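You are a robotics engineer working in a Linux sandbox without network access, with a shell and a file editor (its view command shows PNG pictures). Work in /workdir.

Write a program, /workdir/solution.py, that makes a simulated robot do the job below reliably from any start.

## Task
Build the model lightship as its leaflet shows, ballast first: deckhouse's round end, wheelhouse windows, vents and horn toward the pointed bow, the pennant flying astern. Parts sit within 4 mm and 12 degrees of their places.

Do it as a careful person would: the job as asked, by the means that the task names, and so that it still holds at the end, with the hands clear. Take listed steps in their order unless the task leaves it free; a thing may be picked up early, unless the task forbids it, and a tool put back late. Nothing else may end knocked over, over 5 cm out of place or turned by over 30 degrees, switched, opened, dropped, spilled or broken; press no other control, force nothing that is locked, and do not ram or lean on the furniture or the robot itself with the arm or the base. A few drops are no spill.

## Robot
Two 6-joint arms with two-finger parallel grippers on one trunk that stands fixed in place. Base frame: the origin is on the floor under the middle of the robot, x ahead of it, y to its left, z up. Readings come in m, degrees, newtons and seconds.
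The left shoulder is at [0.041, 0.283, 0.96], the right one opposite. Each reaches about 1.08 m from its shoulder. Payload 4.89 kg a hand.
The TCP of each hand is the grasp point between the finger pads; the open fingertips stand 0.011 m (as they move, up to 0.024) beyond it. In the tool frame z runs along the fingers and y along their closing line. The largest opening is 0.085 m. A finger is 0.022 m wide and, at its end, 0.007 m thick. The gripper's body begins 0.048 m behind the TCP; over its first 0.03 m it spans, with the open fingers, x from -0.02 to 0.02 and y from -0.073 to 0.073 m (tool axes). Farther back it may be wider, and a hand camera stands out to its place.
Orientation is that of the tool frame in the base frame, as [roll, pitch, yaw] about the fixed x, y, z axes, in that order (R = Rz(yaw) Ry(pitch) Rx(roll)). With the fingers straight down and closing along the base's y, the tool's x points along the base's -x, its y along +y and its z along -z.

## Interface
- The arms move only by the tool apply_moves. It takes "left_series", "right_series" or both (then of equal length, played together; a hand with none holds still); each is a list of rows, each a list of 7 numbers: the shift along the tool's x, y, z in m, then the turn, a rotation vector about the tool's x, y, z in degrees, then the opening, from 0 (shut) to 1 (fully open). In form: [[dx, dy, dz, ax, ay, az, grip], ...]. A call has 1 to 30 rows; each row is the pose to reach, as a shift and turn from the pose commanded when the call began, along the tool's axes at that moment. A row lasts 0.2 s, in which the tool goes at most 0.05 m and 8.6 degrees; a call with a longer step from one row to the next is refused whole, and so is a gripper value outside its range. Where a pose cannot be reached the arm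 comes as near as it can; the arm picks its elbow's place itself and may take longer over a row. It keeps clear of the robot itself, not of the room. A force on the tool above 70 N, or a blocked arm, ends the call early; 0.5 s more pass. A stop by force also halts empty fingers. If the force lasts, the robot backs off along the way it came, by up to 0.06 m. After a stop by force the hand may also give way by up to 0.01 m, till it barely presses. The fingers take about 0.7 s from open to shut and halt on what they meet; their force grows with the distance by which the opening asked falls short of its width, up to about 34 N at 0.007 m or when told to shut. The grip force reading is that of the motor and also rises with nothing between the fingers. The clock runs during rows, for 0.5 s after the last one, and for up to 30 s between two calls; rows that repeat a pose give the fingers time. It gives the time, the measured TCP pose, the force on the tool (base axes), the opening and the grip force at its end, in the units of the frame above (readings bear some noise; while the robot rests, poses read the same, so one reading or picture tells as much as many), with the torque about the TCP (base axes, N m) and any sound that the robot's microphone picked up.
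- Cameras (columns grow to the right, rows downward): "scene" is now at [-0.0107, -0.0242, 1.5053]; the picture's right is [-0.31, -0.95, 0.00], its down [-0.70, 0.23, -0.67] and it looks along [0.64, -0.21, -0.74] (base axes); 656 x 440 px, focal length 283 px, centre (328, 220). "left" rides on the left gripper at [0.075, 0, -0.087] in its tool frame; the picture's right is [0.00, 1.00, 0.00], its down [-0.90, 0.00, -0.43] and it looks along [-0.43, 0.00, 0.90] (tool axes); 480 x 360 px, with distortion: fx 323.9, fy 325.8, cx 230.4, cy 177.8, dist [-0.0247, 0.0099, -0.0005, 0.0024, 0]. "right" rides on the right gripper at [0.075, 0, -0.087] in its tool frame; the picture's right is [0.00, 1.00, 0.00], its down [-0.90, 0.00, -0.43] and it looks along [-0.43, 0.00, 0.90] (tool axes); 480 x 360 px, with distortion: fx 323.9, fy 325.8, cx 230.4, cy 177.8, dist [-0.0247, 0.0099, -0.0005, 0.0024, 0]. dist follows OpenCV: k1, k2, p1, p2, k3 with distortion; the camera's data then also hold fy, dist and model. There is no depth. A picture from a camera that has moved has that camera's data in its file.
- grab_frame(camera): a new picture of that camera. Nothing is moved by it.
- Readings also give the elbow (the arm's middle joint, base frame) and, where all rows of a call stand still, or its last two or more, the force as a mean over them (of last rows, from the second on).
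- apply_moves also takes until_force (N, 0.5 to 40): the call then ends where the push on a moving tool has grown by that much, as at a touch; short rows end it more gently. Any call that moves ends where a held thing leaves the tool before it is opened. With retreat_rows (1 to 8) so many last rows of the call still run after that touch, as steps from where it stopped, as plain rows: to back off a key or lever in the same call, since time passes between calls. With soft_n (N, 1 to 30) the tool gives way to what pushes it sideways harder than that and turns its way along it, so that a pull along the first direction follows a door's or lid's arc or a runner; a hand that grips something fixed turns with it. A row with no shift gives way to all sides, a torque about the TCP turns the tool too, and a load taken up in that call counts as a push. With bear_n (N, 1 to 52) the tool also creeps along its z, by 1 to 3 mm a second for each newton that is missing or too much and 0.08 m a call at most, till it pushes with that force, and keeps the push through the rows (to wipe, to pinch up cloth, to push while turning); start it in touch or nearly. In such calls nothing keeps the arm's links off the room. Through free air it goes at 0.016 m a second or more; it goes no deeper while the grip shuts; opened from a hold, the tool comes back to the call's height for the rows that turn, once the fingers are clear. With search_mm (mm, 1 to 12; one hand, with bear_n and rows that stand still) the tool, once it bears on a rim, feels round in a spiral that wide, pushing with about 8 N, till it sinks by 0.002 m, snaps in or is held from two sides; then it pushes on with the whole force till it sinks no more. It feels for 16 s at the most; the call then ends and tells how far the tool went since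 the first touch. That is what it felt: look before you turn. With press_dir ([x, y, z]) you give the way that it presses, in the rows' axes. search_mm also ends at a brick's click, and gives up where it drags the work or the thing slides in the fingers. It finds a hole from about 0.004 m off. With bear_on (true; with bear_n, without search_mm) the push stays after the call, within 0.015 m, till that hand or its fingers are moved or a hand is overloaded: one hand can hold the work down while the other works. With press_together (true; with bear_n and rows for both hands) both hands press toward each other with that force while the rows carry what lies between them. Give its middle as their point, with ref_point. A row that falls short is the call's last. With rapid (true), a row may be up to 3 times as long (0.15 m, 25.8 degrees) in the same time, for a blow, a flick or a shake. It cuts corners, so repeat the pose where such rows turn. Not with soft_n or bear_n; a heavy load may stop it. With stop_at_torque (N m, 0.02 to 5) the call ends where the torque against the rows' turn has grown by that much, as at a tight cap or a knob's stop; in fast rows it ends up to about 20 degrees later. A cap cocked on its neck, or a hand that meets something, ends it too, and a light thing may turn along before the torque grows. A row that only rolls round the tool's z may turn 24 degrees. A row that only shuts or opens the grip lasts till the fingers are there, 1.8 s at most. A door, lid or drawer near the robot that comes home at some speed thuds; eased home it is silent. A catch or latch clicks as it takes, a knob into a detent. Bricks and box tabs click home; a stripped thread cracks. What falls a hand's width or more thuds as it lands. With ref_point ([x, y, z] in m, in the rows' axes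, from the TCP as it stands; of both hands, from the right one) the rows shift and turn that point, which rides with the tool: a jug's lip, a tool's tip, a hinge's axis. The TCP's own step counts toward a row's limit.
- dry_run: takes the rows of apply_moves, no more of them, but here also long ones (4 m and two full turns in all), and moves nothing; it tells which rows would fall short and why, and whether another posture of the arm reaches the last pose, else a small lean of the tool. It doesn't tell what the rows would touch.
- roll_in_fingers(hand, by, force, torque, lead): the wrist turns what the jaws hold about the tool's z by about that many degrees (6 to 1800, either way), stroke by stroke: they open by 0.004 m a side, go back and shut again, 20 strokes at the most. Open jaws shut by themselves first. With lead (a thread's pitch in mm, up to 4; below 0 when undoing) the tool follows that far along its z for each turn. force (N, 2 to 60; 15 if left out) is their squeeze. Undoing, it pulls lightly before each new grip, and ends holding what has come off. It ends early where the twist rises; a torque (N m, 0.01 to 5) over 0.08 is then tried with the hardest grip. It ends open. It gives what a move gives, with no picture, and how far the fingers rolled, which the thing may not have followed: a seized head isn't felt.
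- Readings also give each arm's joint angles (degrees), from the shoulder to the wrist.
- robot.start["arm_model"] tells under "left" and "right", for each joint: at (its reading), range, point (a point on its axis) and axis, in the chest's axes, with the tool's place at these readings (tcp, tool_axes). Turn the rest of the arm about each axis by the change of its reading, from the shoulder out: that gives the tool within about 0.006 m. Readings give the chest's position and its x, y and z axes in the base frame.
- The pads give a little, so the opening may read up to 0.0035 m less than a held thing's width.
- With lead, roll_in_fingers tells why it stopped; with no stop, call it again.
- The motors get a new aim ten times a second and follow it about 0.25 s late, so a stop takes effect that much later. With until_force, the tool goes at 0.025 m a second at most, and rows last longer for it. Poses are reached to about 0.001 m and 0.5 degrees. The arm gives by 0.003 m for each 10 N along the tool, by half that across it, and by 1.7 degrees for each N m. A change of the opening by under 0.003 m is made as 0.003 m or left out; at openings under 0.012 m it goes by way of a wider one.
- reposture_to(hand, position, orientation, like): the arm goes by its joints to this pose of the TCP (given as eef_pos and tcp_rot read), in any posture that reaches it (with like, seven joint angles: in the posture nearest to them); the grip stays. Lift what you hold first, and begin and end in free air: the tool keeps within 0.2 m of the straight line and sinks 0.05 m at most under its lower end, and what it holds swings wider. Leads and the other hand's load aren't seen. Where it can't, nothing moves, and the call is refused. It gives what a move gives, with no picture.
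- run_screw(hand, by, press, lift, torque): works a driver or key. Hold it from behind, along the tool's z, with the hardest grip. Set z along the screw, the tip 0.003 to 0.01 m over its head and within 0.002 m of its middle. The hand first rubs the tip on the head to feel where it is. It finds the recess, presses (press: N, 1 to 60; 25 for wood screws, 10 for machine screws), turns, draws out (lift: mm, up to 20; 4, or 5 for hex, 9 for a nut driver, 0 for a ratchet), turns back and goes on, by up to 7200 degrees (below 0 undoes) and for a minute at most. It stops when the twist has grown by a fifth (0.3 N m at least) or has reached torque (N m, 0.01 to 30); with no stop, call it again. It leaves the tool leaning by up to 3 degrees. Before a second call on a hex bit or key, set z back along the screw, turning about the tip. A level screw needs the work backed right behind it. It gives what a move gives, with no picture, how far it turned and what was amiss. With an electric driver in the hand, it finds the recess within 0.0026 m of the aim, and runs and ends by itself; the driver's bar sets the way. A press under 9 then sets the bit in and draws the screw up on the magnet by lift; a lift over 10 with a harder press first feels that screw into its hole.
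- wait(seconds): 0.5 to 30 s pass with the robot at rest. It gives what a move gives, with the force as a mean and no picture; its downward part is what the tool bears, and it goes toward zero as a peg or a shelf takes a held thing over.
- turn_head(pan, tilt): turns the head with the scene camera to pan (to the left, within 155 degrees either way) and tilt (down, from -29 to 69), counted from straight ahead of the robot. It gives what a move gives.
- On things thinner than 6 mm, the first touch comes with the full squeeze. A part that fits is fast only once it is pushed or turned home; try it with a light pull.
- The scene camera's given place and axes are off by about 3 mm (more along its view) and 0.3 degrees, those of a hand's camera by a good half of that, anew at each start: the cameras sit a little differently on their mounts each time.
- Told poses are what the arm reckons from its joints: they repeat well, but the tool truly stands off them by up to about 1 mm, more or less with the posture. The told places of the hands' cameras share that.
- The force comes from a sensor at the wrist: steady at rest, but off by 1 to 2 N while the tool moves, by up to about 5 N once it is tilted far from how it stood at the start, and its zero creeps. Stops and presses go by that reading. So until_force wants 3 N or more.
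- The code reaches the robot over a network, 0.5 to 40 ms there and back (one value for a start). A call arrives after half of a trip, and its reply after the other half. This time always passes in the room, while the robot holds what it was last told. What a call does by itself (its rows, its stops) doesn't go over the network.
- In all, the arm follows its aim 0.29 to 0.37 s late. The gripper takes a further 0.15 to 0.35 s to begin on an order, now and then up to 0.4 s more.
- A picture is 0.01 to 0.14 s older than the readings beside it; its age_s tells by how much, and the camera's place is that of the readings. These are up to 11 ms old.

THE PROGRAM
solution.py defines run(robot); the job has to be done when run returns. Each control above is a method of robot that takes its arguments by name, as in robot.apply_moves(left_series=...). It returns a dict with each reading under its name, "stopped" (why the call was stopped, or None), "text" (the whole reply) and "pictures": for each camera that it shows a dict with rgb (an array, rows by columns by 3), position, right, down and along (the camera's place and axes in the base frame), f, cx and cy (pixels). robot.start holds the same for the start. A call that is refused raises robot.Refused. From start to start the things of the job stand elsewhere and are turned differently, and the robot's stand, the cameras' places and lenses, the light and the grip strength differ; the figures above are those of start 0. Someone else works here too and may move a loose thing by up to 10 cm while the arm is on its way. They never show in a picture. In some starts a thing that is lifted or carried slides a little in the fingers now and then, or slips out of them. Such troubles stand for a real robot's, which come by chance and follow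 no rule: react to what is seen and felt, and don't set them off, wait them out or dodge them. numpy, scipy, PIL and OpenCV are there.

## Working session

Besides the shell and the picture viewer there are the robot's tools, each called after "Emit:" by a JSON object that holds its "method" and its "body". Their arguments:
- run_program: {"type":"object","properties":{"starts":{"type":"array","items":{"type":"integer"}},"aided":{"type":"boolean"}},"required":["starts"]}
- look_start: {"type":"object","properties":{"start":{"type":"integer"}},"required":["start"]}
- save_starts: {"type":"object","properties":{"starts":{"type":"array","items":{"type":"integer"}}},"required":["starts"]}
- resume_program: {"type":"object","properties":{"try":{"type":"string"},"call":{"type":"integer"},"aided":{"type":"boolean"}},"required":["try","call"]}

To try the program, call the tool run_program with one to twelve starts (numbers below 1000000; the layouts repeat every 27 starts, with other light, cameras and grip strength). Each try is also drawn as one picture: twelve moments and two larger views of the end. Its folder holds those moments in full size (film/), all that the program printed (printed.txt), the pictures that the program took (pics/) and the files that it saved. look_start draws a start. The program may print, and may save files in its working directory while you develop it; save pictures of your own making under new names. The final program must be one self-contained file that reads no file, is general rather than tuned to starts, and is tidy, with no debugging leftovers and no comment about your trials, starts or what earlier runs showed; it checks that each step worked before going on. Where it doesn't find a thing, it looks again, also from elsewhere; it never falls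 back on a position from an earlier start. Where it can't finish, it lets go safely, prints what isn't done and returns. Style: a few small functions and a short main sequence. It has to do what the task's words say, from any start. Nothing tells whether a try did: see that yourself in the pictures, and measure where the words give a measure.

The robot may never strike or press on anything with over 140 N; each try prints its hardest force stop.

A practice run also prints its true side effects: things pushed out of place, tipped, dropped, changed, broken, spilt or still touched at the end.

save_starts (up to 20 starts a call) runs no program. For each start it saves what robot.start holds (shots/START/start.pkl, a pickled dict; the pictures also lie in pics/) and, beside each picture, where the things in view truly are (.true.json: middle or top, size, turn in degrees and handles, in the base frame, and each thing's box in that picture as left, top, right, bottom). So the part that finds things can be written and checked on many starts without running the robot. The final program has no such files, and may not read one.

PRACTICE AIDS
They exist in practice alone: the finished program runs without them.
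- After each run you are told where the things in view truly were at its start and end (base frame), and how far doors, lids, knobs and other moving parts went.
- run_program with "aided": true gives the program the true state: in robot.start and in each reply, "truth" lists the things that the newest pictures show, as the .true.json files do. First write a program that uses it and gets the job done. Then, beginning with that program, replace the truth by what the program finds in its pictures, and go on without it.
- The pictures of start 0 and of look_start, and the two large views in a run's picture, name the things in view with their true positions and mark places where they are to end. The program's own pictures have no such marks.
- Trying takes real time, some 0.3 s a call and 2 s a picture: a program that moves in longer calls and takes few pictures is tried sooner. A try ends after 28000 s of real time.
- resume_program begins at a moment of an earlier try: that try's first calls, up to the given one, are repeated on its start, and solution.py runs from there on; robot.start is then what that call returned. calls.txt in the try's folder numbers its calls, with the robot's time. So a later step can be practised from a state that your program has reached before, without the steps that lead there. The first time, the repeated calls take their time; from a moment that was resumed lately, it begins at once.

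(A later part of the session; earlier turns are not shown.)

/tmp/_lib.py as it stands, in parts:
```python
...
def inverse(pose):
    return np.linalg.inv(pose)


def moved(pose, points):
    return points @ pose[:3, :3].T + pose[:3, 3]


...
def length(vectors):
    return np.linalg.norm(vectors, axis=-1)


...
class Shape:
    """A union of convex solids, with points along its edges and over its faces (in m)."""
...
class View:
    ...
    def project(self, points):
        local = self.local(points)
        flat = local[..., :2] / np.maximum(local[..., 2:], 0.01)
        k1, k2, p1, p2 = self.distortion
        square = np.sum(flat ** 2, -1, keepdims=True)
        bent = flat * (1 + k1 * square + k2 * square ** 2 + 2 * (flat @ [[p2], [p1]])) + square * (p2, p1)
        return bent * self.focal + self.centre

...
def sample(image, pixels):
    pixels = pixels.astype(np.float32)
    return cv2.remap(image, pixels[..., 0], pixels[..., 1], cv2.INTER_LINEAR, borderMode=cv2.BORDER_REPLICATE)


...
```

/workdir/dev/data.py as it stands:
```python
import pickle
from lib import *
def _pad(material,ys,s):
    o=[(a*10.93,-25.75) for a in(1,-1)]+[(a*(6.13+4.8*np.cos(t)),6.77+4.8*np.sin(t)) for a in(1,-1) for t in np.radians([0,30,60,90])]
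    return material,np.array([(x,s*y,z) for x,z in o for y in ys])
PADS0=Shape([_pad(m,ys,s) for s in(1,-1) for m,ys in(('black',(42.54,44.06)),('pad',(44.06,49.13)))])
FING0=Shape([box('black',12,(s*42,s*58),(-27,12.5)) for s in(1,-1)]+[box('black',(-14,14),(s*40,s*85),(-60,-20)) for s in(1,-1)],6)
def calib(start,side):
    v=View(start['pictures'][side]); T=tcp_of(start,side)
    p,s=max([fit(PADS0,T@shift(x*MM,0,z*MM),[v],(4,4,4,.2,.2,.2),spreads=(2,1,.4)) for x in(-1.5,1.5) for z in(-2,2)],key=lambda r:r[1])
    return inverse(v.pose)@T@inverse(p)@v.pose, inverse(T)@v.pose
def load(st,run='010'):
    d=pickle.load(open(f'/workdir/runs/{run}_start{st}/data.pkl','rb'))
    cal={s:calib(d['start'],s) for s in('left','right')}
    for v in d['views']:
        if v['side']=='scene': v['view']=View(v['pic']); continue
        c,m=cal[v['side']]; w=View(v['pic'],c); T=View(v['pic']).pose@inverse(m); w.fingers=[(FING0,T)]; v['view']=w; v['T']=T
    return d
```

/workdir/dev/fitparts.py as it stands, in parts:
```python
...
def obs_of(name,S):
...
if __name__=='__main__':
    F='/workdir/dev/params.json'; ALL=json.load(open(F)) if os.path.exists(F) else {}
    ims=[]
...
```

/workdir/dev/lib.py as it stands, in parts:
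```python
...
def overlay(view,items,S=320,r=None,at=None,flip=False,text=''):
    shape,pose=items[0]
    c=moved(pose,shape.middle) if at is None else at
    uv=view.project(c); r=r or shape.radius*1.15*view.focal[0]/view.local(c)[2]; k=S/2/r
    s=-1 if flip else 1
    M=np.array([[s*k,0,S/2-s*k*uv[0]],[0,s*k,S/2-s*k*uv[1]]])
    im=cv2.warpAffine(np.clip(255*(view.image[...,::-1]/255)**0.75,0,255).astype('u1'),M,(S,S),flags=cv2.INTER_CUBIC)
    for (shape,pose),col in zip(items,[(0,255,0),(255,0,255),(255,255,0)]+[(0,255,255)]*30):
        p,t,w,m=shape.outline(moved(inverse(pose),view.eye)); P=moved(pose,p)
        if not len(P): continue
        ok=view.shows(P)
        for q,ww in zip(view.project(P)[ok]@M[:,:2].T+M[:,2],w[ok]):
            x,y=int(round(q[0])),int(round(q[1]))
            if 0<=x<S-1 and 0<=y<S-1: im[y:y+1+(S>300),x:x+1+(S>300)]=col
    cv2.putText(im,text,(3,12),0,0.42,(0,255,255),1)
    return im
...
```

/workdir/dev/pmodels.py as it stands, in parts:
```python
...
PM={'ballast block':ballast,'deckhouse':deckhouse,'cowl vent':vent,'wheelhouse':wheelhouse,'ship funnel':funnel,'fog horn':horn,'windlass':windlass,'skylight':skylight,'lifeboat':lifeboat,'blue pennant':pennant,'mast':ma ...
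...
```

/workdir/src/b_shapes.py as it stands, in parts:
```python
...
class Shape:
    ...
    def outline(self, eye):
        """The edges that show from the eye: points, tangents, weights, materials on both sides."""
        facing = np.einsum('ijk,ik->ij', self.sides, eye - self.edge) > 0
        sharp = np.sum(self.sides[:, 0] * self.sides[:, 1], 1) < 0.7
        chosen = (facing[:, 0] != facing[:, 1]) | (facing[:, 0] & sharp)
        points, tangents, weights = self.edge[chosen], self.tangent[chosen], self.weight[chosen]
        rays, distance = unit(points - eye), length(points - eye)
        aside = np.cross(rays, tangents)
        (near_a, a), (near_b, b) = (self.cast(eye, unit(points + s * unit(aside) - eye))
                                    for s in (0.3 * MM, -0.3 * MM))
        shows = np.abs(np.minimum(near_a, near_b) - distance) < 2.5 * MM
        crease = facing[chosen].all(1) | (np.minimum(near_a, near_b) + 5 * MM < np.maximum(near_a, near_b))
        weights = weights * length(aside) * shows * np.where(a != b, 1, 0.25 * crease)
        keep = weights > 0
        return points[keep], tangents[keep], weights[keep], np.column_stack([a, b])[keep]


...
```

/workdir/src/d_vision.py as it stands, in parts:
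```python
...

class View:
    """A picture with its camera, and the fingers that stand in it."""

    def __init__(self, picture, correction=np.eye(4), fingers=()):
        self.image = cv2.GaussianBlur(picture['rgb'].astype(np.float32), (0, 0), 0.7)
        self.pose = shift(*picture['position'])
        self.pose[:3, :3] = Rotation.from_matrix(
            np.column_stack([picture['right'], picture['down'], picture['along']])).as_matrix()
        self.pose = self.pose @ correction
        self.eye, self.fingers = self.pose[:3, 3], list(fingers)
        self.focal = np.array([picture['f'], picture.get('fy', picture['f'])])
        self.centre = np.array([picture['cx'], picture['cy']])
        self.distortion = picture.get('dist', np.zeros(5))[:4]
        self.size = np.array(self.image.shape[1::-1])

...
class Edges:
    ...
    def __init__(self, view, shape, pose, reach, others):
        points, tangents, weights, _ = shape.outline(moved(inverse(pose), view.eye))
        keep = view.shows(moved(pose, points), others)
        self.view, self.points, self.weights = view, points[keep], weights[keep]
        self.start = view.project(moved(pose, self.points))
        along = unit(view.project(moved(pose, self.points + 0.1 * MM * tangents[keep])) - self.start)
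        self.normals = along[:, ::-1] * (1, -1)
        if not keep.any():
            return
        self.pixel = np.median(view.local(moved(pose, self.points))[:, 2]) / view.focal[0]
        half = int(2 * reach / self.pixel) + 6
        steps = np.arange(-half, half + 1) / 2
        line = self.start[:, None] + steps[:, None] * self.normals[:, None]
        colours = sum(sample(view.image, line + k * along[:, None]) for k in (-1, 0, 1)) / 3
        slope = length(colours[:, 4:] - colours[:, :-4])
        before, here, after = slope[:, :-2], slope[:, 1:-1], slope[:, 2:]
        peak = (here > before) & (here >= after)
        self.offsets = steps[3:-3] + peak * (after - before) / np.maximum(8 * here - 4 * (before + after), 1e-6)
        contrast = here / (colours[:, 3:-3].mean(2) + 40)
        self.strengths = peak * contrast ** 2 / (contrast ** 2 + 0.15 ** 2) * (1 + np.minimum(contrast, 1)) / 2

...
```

View /tmp/m.png

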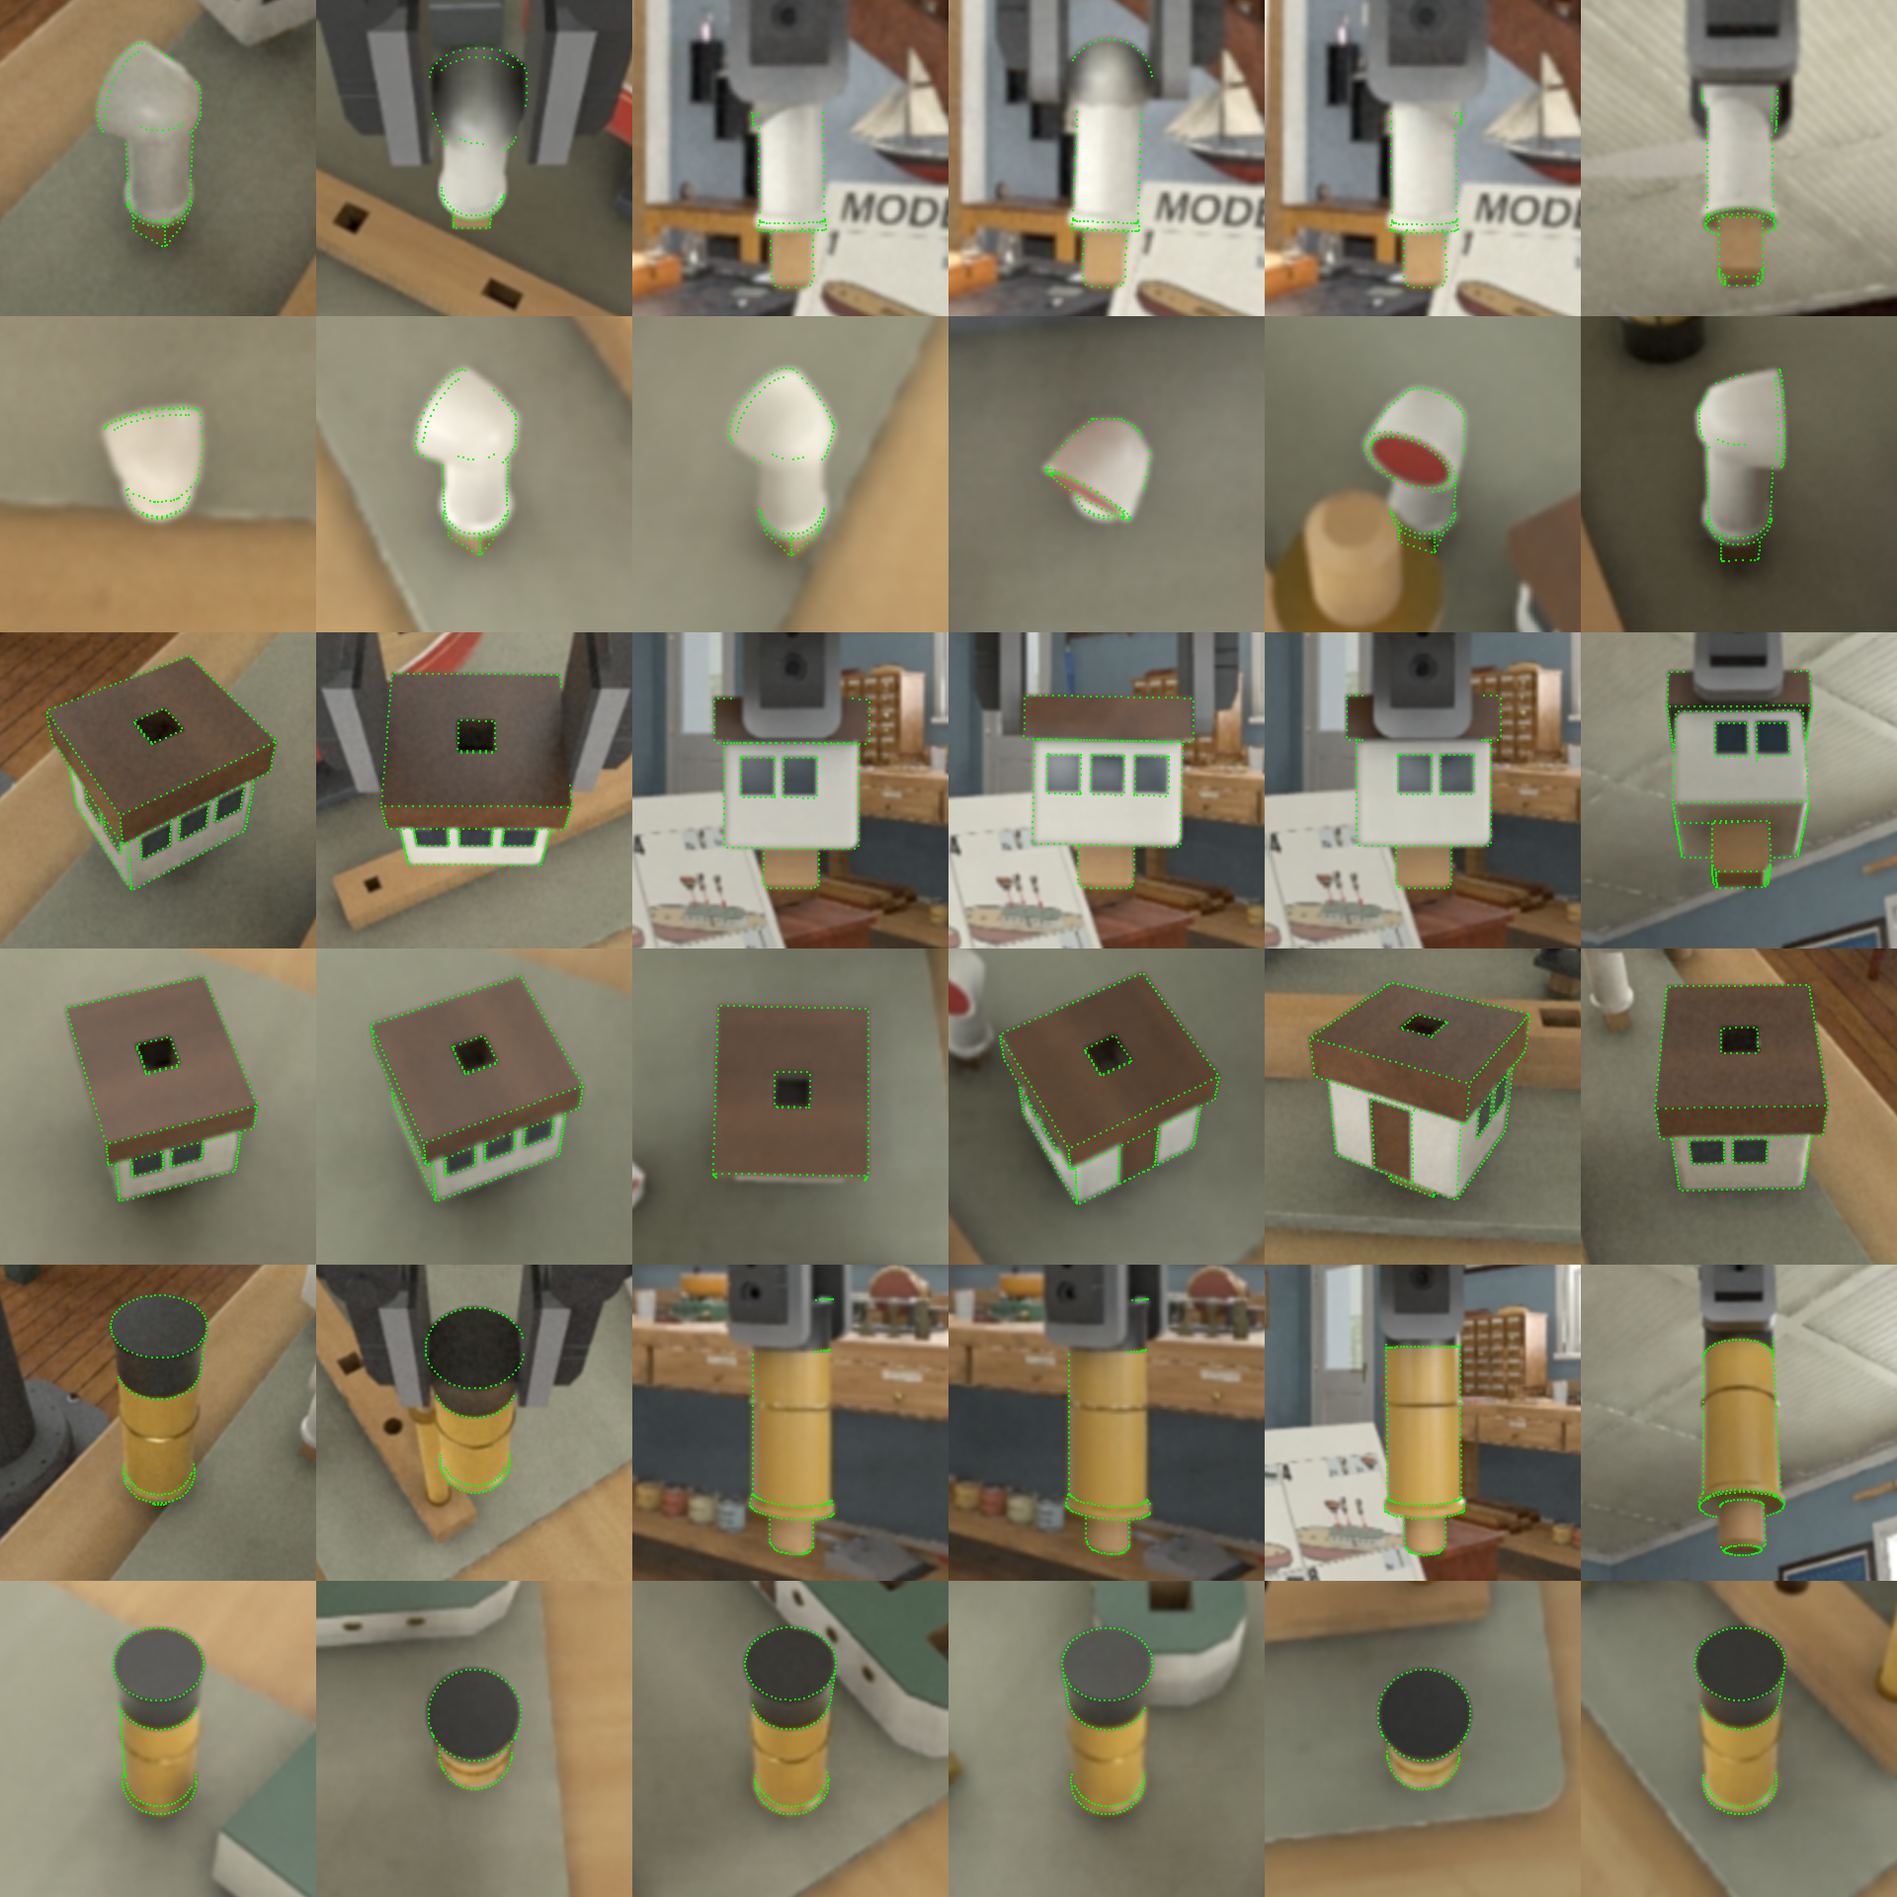

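```bash
cd /workdir && python3 - <<'E'
s=open('src/b_shapes.py').read()
old=s[s.index("        shows = np.abs(np.minimum"):s.index("        weights = weights * length(aside)")]
new="""        near, far = np.minimum(near_a, near_b) - distance, np.maximum(near_a, near_b) - distance
        shows = (far > -MM) & (-6 * MM < near) & (near < 2.5 * MM)
        crease = facing[chosen].all(1) | (far > 3 * MM)
"""
open('src/b_shapes.py','w').write(s.replace(old,new))
E
python3 dev/fitparts.py vent,wheel,funnel 12; python3 dev/fitparts.py horn,windl,sky 12
```

```text
cowl vent p=4>3.99 d=10>11.11 fr=7>6.73 fh=2>0.41 r=6>6.26 hz=30>28.49 mx=8>7.11 mr=9>8.92 r2=7.6>8.17 x2=1>0.53 r3=6>6.33 x3=-3.5>-4.9 xb=-6.3>-7.39 rr=7.7>7.63 [0.8  0.82 0.81 0.8  0.78 0.82 0.81 0.66 0.8  0.81 0.81 0.77 0.79 0.81]
[14.6  17.73 48.46]
wheelhouse p=7>7.0 d=12>12.41 bx=16>15.83 by=18>17.68 h=26>24.82 rx=18>17.94 ry=20>19.94 H=36>35.14 s=8.7>8.3 ww=4>3.98 wp=10.4>10.5 w0=14>11.95 w1=22.5>21.26 sx=7.5>7.97 sp=10>9.98 dw=5.5>5.56 d0=1>0.43 d1=22>21.84 [0.84 0.83 0.81 0.83 0.83 0.86 0.84 0.84 0.78]
[35.88 39.88 47.6 ]
ship funnel p=6>5.89 d=12>11.54 fr=11.5>11.32 fh=2>1.41 r=10.5>10.4 b=47>45.71 H=60>59.94 tr=11.2>11.2 rz=31>31.0 [0.82 0.83 0.83 0.83 0.81 0.8  0.84 0.83 0.86 0.82]
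[22.5  22.5  71.48]
fog horn p=4>3.85 d=8>8.9 c=6>6.61 h=12>12.07 z=17>16.05 r=4.5>5.7 x0=-8>-7.76 x1=6>4.88 x2=14>14.5 r2=6>5.0 x3=20>20.23 r3=9>8.69 ri=7.5>8.13 [0.62 0.57 0.7  0.65 0.44]
[28.09 17.27 33.58]
windlass p=6>5.97 d=12>11.94 bx=11>10.69 by=13>12.71 bh=3>3.46 cx=8>7.69 c0=9>9.03 c1=12>11.64 H=25>24.3 z=17.5>16.67 r=6>5.81 gr=8>8.45 g0=5>4.92 g1=7>7.09 [0.79 0.82 0.74 0.78 0.8  0.85 0.76 0.79 0.8  0.83]
[21.38 25.42 37.01]
skylight p=6>6.0 d=12>12.02 bx=16>15.8 by=14>13.76 h=12>12.03 rx=17>16.71 ry=15>14.59 H=20>19.54 x0=2.5>2.49 x1=13.5>13.51 y0=3>3.24 y1=12>12.18 [0.73 0.69 0.72 0.79 0.83 0.81 0.82 0.85]
[33.42 29.18 31.56]
```

View /tmp/m.png

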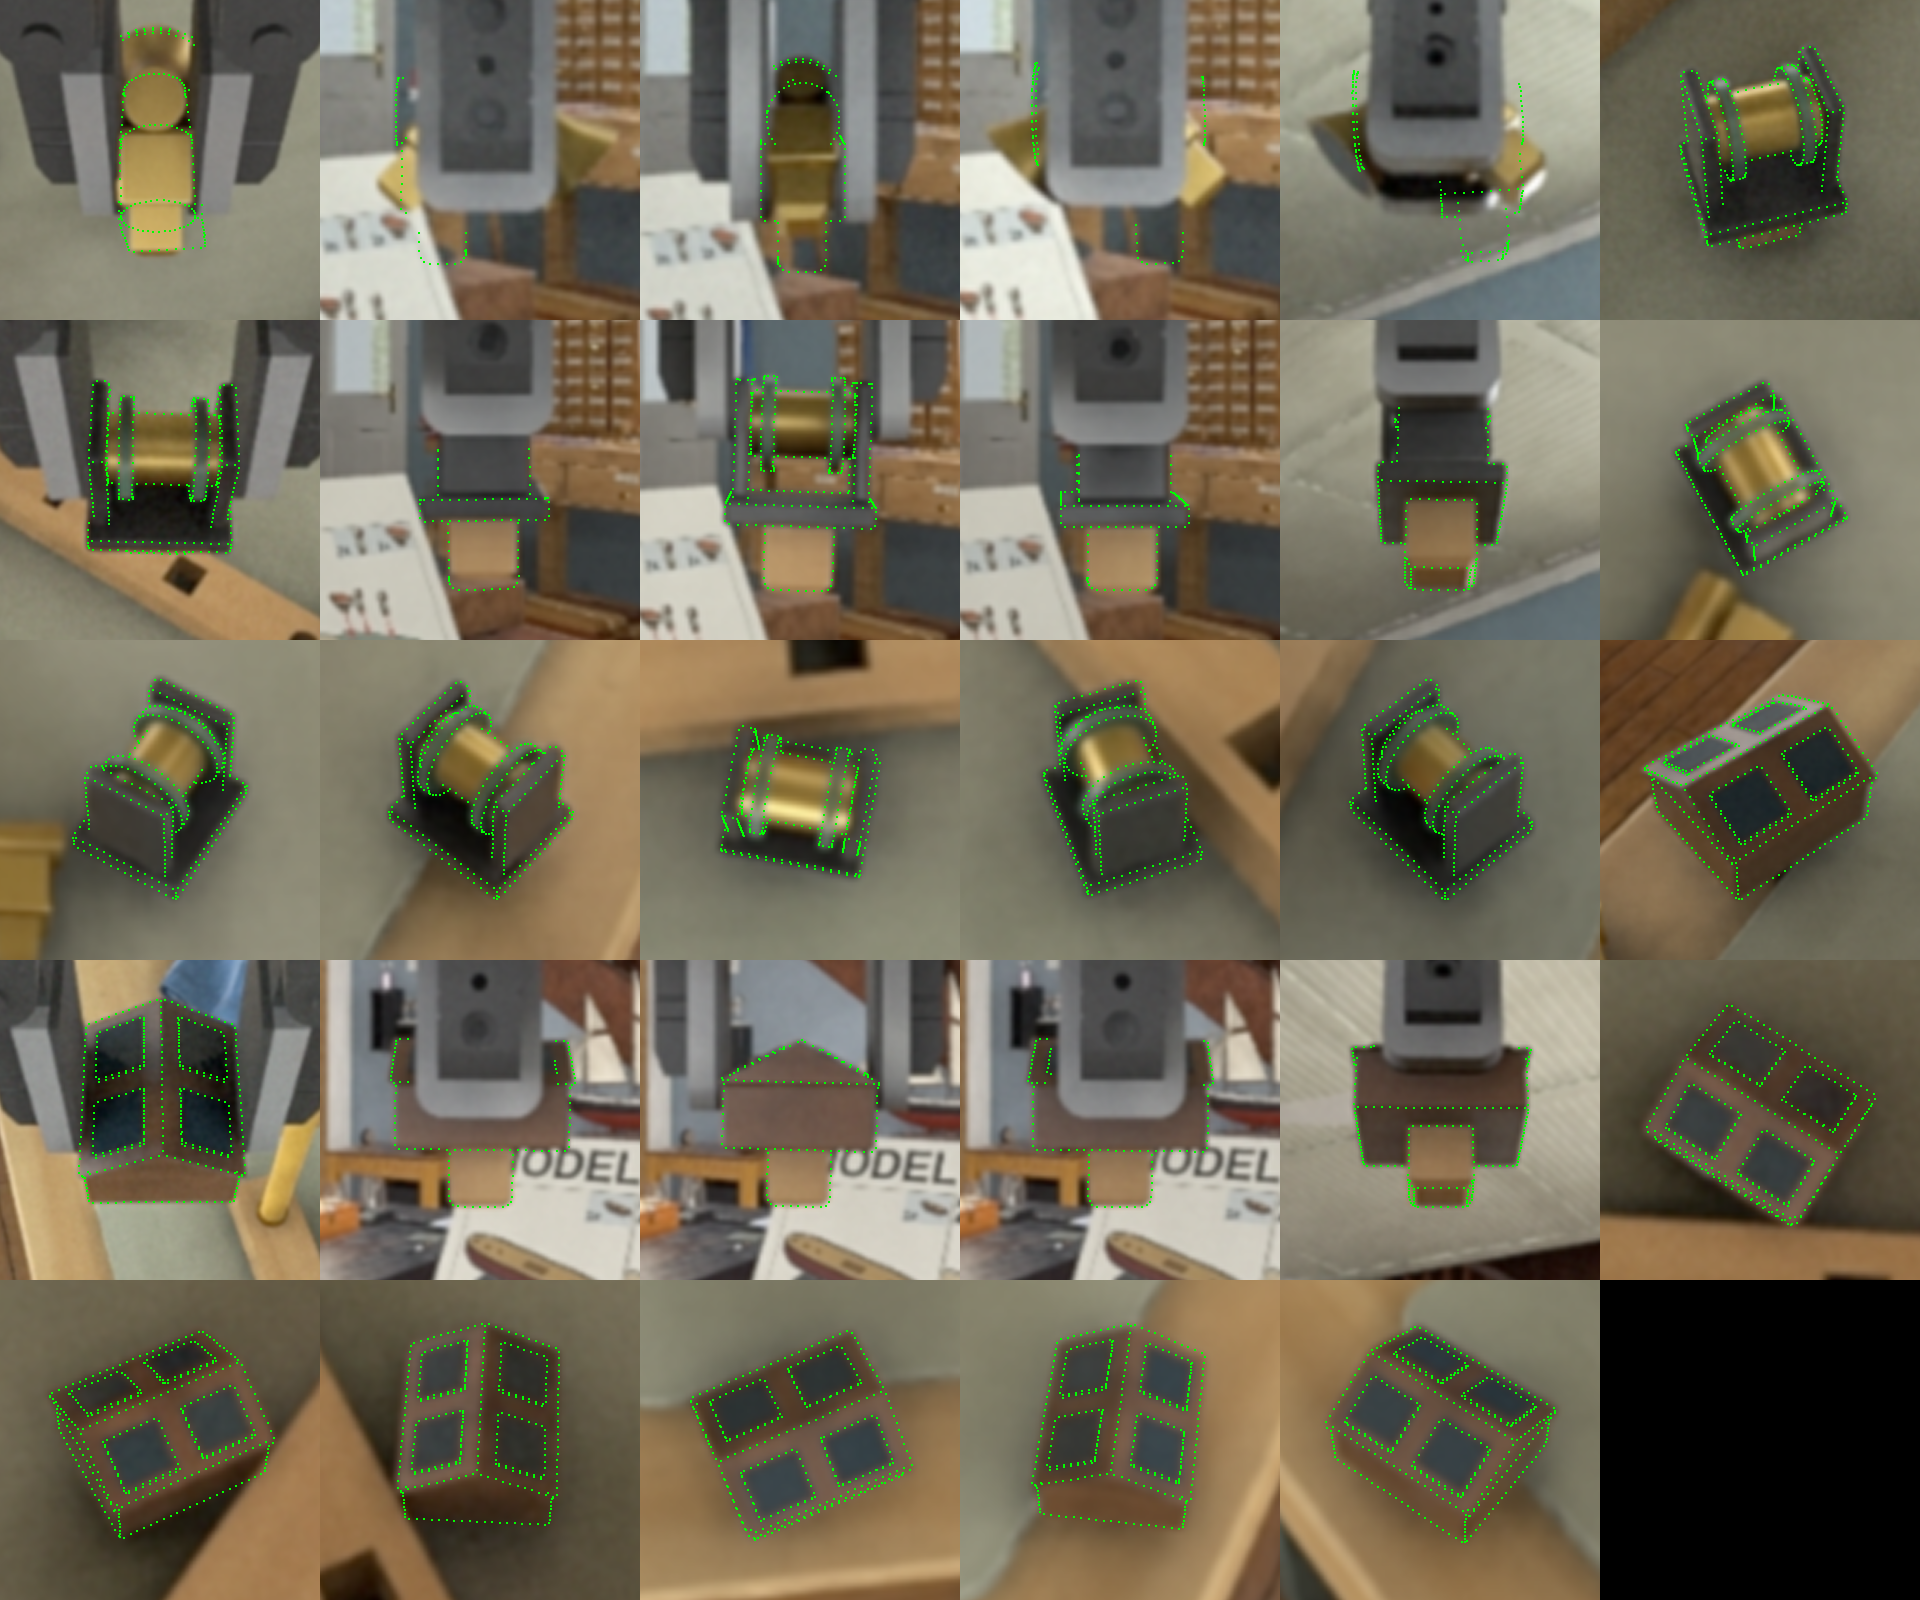

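```bash
cd /workdir && cp src/d_vision.py /tmp/d_vision_old.py && python3 - <<'E'
s=open('src/d_vision.py').read()
s=s.replace("self.image = cv2.GaussianBlur(picture['rgb'].astype(np.float32), (0, 0), 0.7)","self.image = cv2.GaussianBlur((picture['rgb'].astype(np.float32) / 255) ** GAMMA, (0, 0), 0.7)")
s=s.replace("contrast = here / (colours[:, 3:-3].mean(2) + 40)","level = colours[:, 3:-3].mean(2) + 0.003\n        contrast = here / GAMMA / (level + 0.16 * level ** (1 - 1 / GAMMA))")
s=s.replace("class View:","import os\nGAMMA = float(os.environ.get('GAMMA', 2.2))\n\n\nclass View:")
open('src/d_vision.py','w').write(s)
s=open('dev/lib.py').read()
s=s.replace("255*(view.image[...,::-1]/255)**0.75","255*view.image[...,::-1]**(0.75/GAMMA)")
open('dev/lib.py','w').write(s)
E
for g in 1.6 2.2; do GAMMA=$g python3 dev/fitparts.py windl,sky,wheel 12; done
```

```text
wheelhouse p=7>6.99 d=12>12.42 bx=16>15.82 by=18>17.66 h=26>24.73 rx=18>17.95 ry=20>19.96 H=36>35.1 s=8.7>8.42 ww=4>4.02 wp=10.4>10.51 w0=14>11.84 w1=22.5>21.29 sx=7.5>7.97 sp=10>9.99 dw=5.5>5.61 d0=1>0.43 d1=22>21.83 [0.84 0.83 0.81 0.82 0.82 0.85 0.83 0.83 0.77]
[35.9  39.92 47.57]
windlass p=6>6.03 d=12>11.5 bx=11>10.74 by=13>12.76 bh=3>3.48 cx=8>7.69 c0=9>9.02 c1=12>11.69 H=25>24.27 z=17.5>16.68 r=6>5.67 gr=8>8.45 g0=5>4.92 g1=7>7.08 [0.78 0.81 0.72 0.76 0.78 0.83 0.76 0.77 0.8  0.82]
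[21.48 25.52 36.58]
skylight p=6>6.0 d=12>12.01 bx=16>15.82 by=14>13.74 h=12>12.0 rx=17>16.74 ry=15>14.65 H=20>19.49 x0=2.5>2.43 x1=13.5>13.57 y0=3>3.17 y1=12>12.22 [0.72 0.67 0.71 0.77 0.82 0.81 0.81 0.85]
[33.48 29.3  31.5 ]
wheelhouse p=7>6.98 d=12>12.45 bx=16>15.81 by=18>17.65 h=26>24.62 rx=18>17.96 ry=20>19.97 H=36>35.06 s=8.7>8.53 ww=4>4.05 wp=10.4>10.52 w0=14>11.73 w1=22.5>21.29 sx=7.5>7.96 sp=10>9.99 dw=5.5>5.66 d0=1>0.48 d1=22>21.82 [0.83 0.83 0.8  0.81 0.81 0.85 0.82 0.82 0.76]
[35.92 39.94 47.56]
windlass p=6>5.99 d=12>11.55 bx=11>10.78 by=13>12.81 bh=3>3.44 cx=8>7.73 c0=9>9.0 c1=12>11.73 H=25>24.29 z=17.5>16.8 r=6>5.49 gr=8>8.41 g0=5>4.9 g1=7>7.07 [0.77 0.79 0.7  0.75 0.76 0.79 0.74 0.73 0.79 0.81]
[21.56 25.62 36.71]
skylight p=6>5.99 d=12>12.01 bx=16>15.83 by=14>13.76 h=12>12.0 rx=17>16.75 ry=15>14.66 H=20>19.47 x0=2.5>2.37 x1=13.5>13.63 y0=3>3.12 y1=12>12.25 [0.7  0.65 0.7  0.73 0.81 0.8  0.79 0.84]
[33.5  29.32 31.48]
```

```bash
cd /workdir && cp /tmp/d_vision_old.py src/d_vision.py && sed -i 's|255\*view.image\[...,::-1\]\*\*(0.75/GAMMA)|255*(view.image[...,::-1]/255)**0.75|' dev/lib.py && python3 dev/fitparts.py windl,sky,wheel 12 >/dev/null;  python3 dev/fitparts.py deckh,lifeb,penn 12
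```

```text
deckhouse L=85>85.5 W=25>25.13 H=30>29.35 x0=60>65.61 x1=59>61.51 x2=28>28.5 x3=5>3.57 x4=-18>-19.7 x5=-55>-57.07 s1=15>14.29 s2=9>8.27 s3=13>11.99 s5=17>16.25 g=0.6>1.19 dx=-8.5>-10.53 dw=5.7>5.54 pz=18.5>17.27 pr=3>4.64 p0=-64>-63.97 pp=21>20.99 [0.77 0.75 0.78 0.73 0.76 0.69 0.69]
[171.    50.46  29.4 ]
lifeboat px=8>7.98 py=4>4.04 d=12>11.85 cx=13>12.75 cy=7>6.81 ch=4>3.85 L=24>24.43 W=10.3>10.4 h=15.5>15.07 H=19.6>19.63 k=19>19.47 rl=20>20.32 m=9>8.29 mz=8>5.99 ml=22>21.81 e=2>2.37 [0.79 0.83 0.77 0.8  0.83 0.85 0.82 0.79]
[48.86 20.8  31.48]
blue pennant p=4>4.09 d=10>11.49 b=6>5.89 h=16>15.71 r=1.8>2.0 H=64>65.37 br=2.4>2.37 fx=34>34.09 f0=42.5>41.81 f1=58.5>59.88 fz=50.5>49.61 [0.77 0.75 0.74 0.78 0.81 0.84 0.79 0.79 0.81]
[39.98 11.78 76.86]
```

View /tmp/m.png

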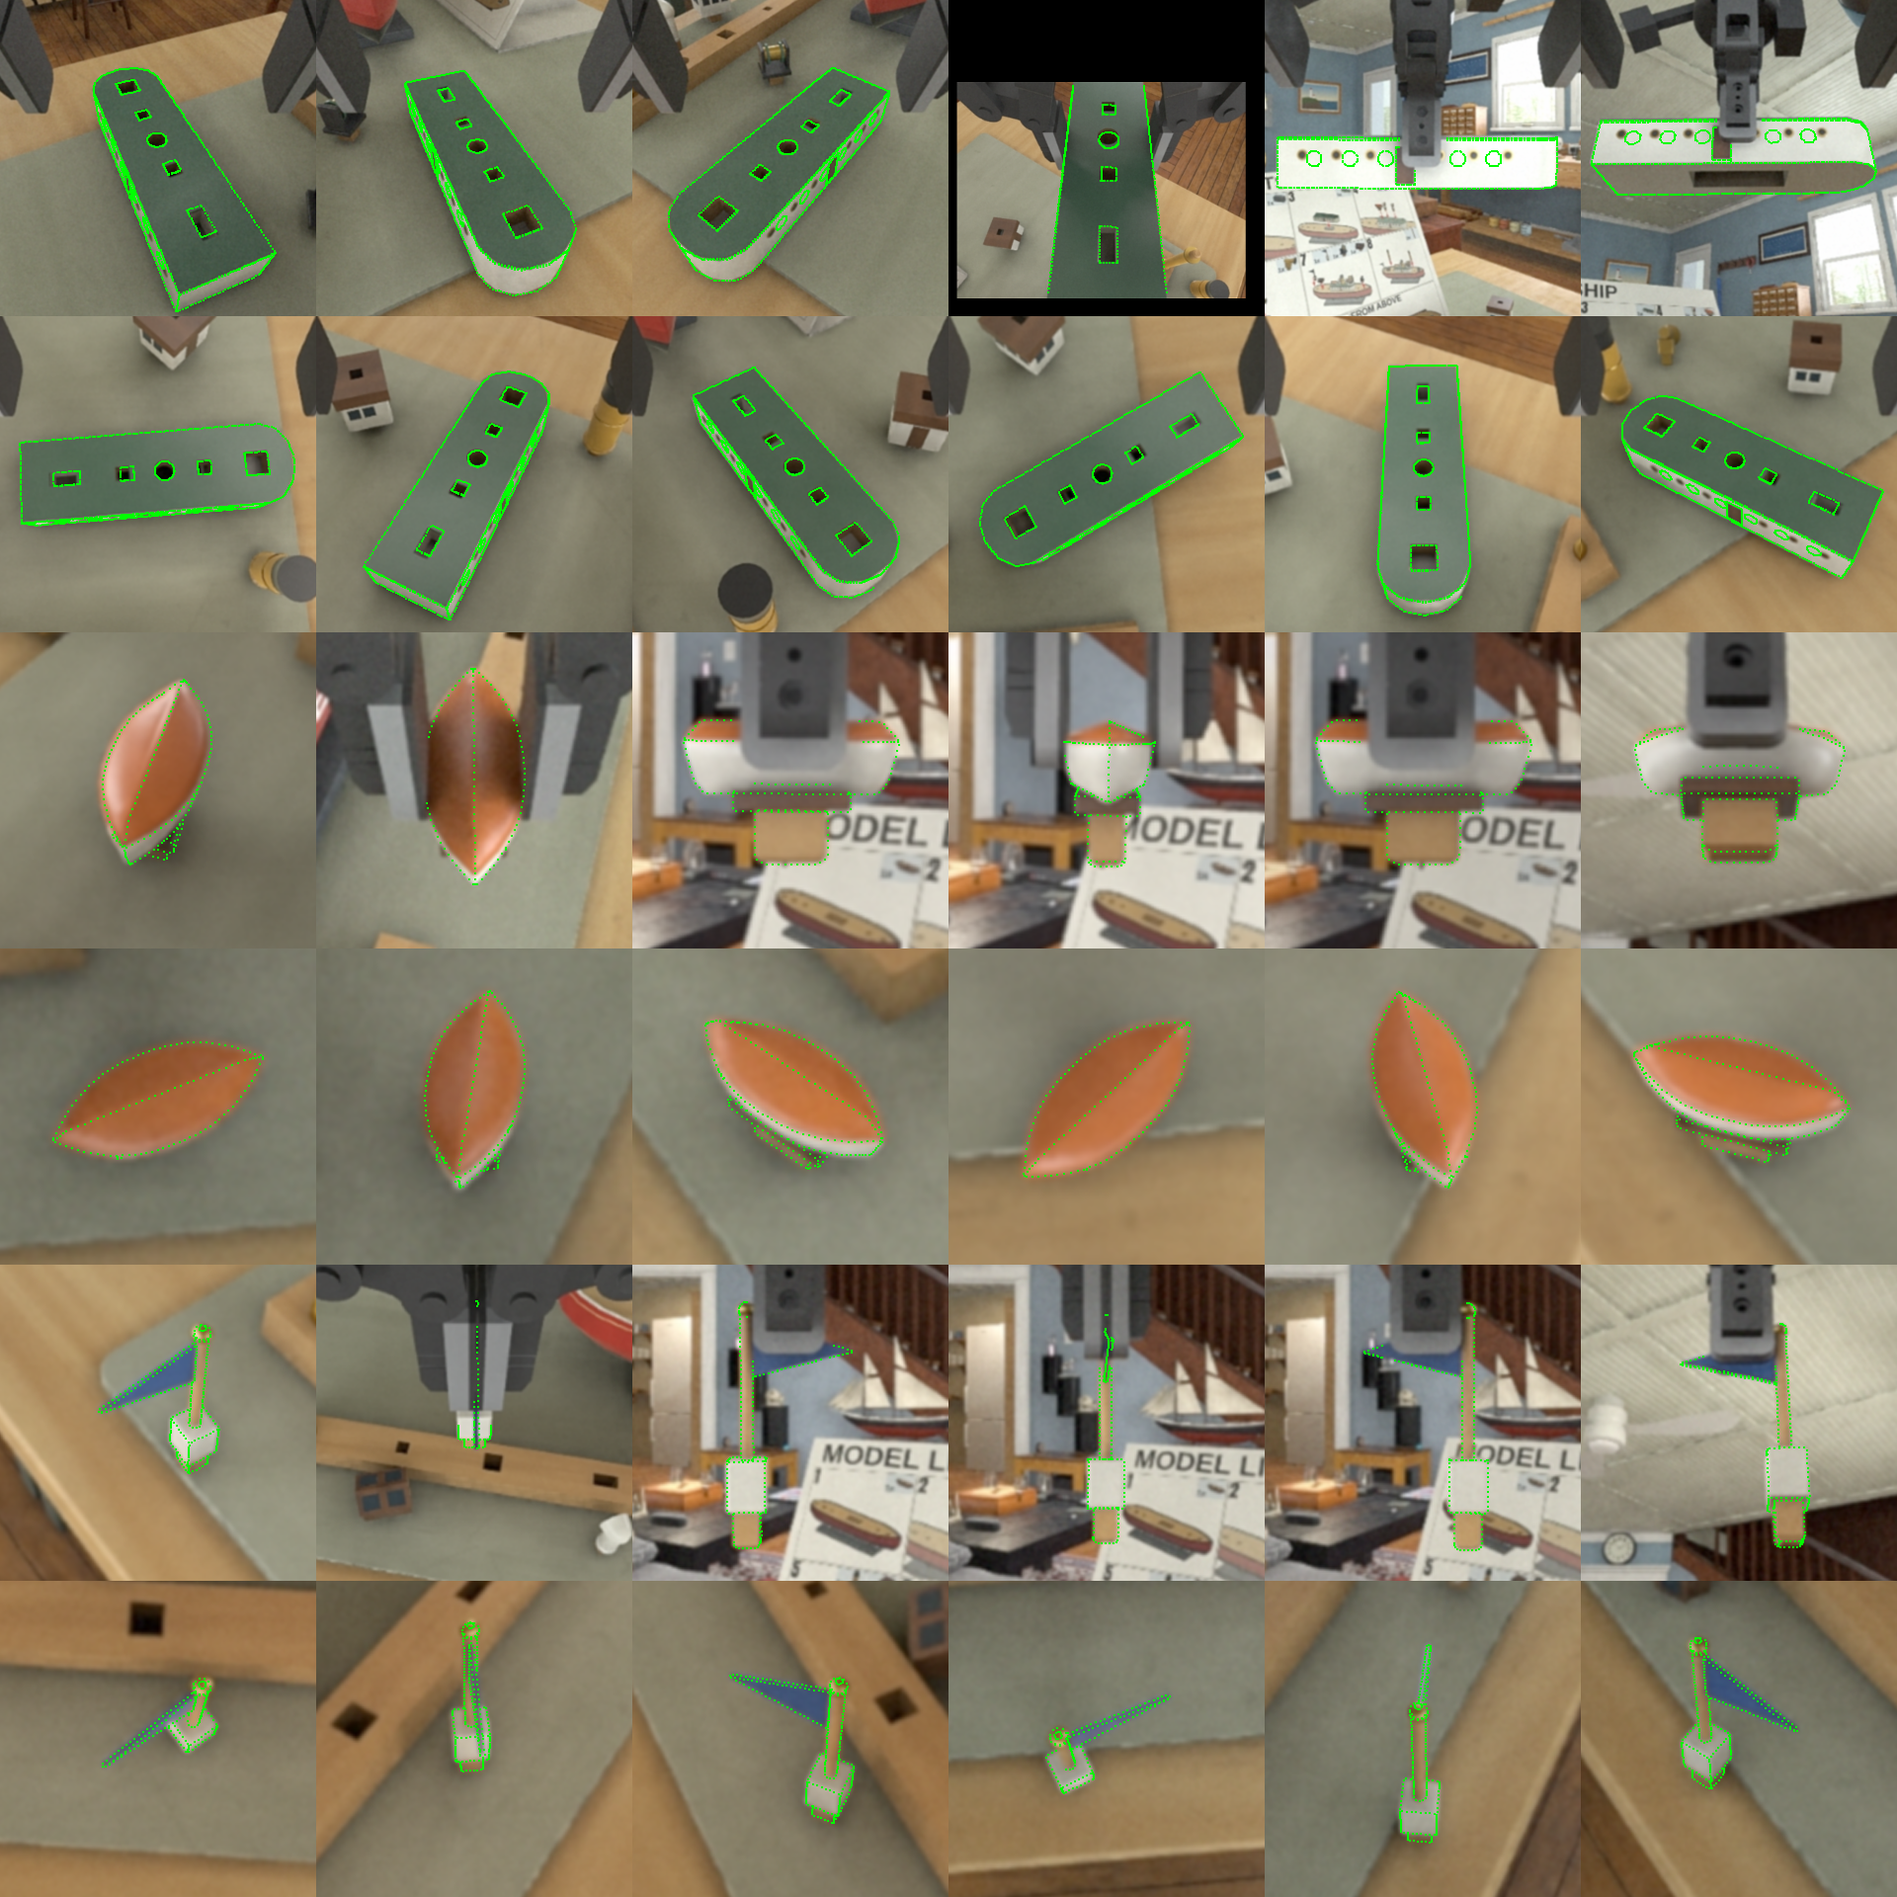

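```bash
cd /workdir && cat > /tmp/a.py <<'E'
import sys; sys.path.insert(0,'dev')
from fitparts import *
P=json.load(open('dev/params.json'))['deckhouse']; S=Shape(PM['deckhouse'](**P)); obs=obs_of('deckhouse',S)
for o in obs: o[0],s=fit(S,o[0],o[1],o[3])
def rect(v,pose,plane,val,h):
    a=np.arange(-95,95,.125); b=np.arange(*h,.125)[::-1]; A,B=np.meshgrid(a,b)
    X=np.dstack([A,B,A*0+val] if plane=='z' else [A,A*0+val,B])*MM
    im=sample(v.image,v.project(moved(pose,X)))[...,::-1]; im=np.clip(im,0,255).astype('u1').copy()
    for x in range(-90,91,10):
        q=int((x+95)*8); cv2.line(im,(q,0),(q,10),(0,255,255)); cv2.putText(im,str(x),(q-8,22),0,.4,(0,255,255))
        for y in range(-40,41,5): cv2.circle(im,(q,int((h[1]-y)*8)),1,(255,255,0),-1)
    return im
o=obs[-4]; ims=[rect(o[1][0],o[0],'z',29.4,(-30,30))]
o=obs[-2]; sg=np.sign(moved(inverse(o[0]),o[1][0].eye)[1]); ims+=[rect(o[1][0],o[0],'y',25*sg,(-5,35))]
o=obs[-1]; ims+=[rect(o[1][0],o[0],'z',0,(-30,30))]
cv2.imwrite('/tmp/m.png',np.vstack(ims))
E
python3 /tmp/a.py
```

```text
(no output)
```

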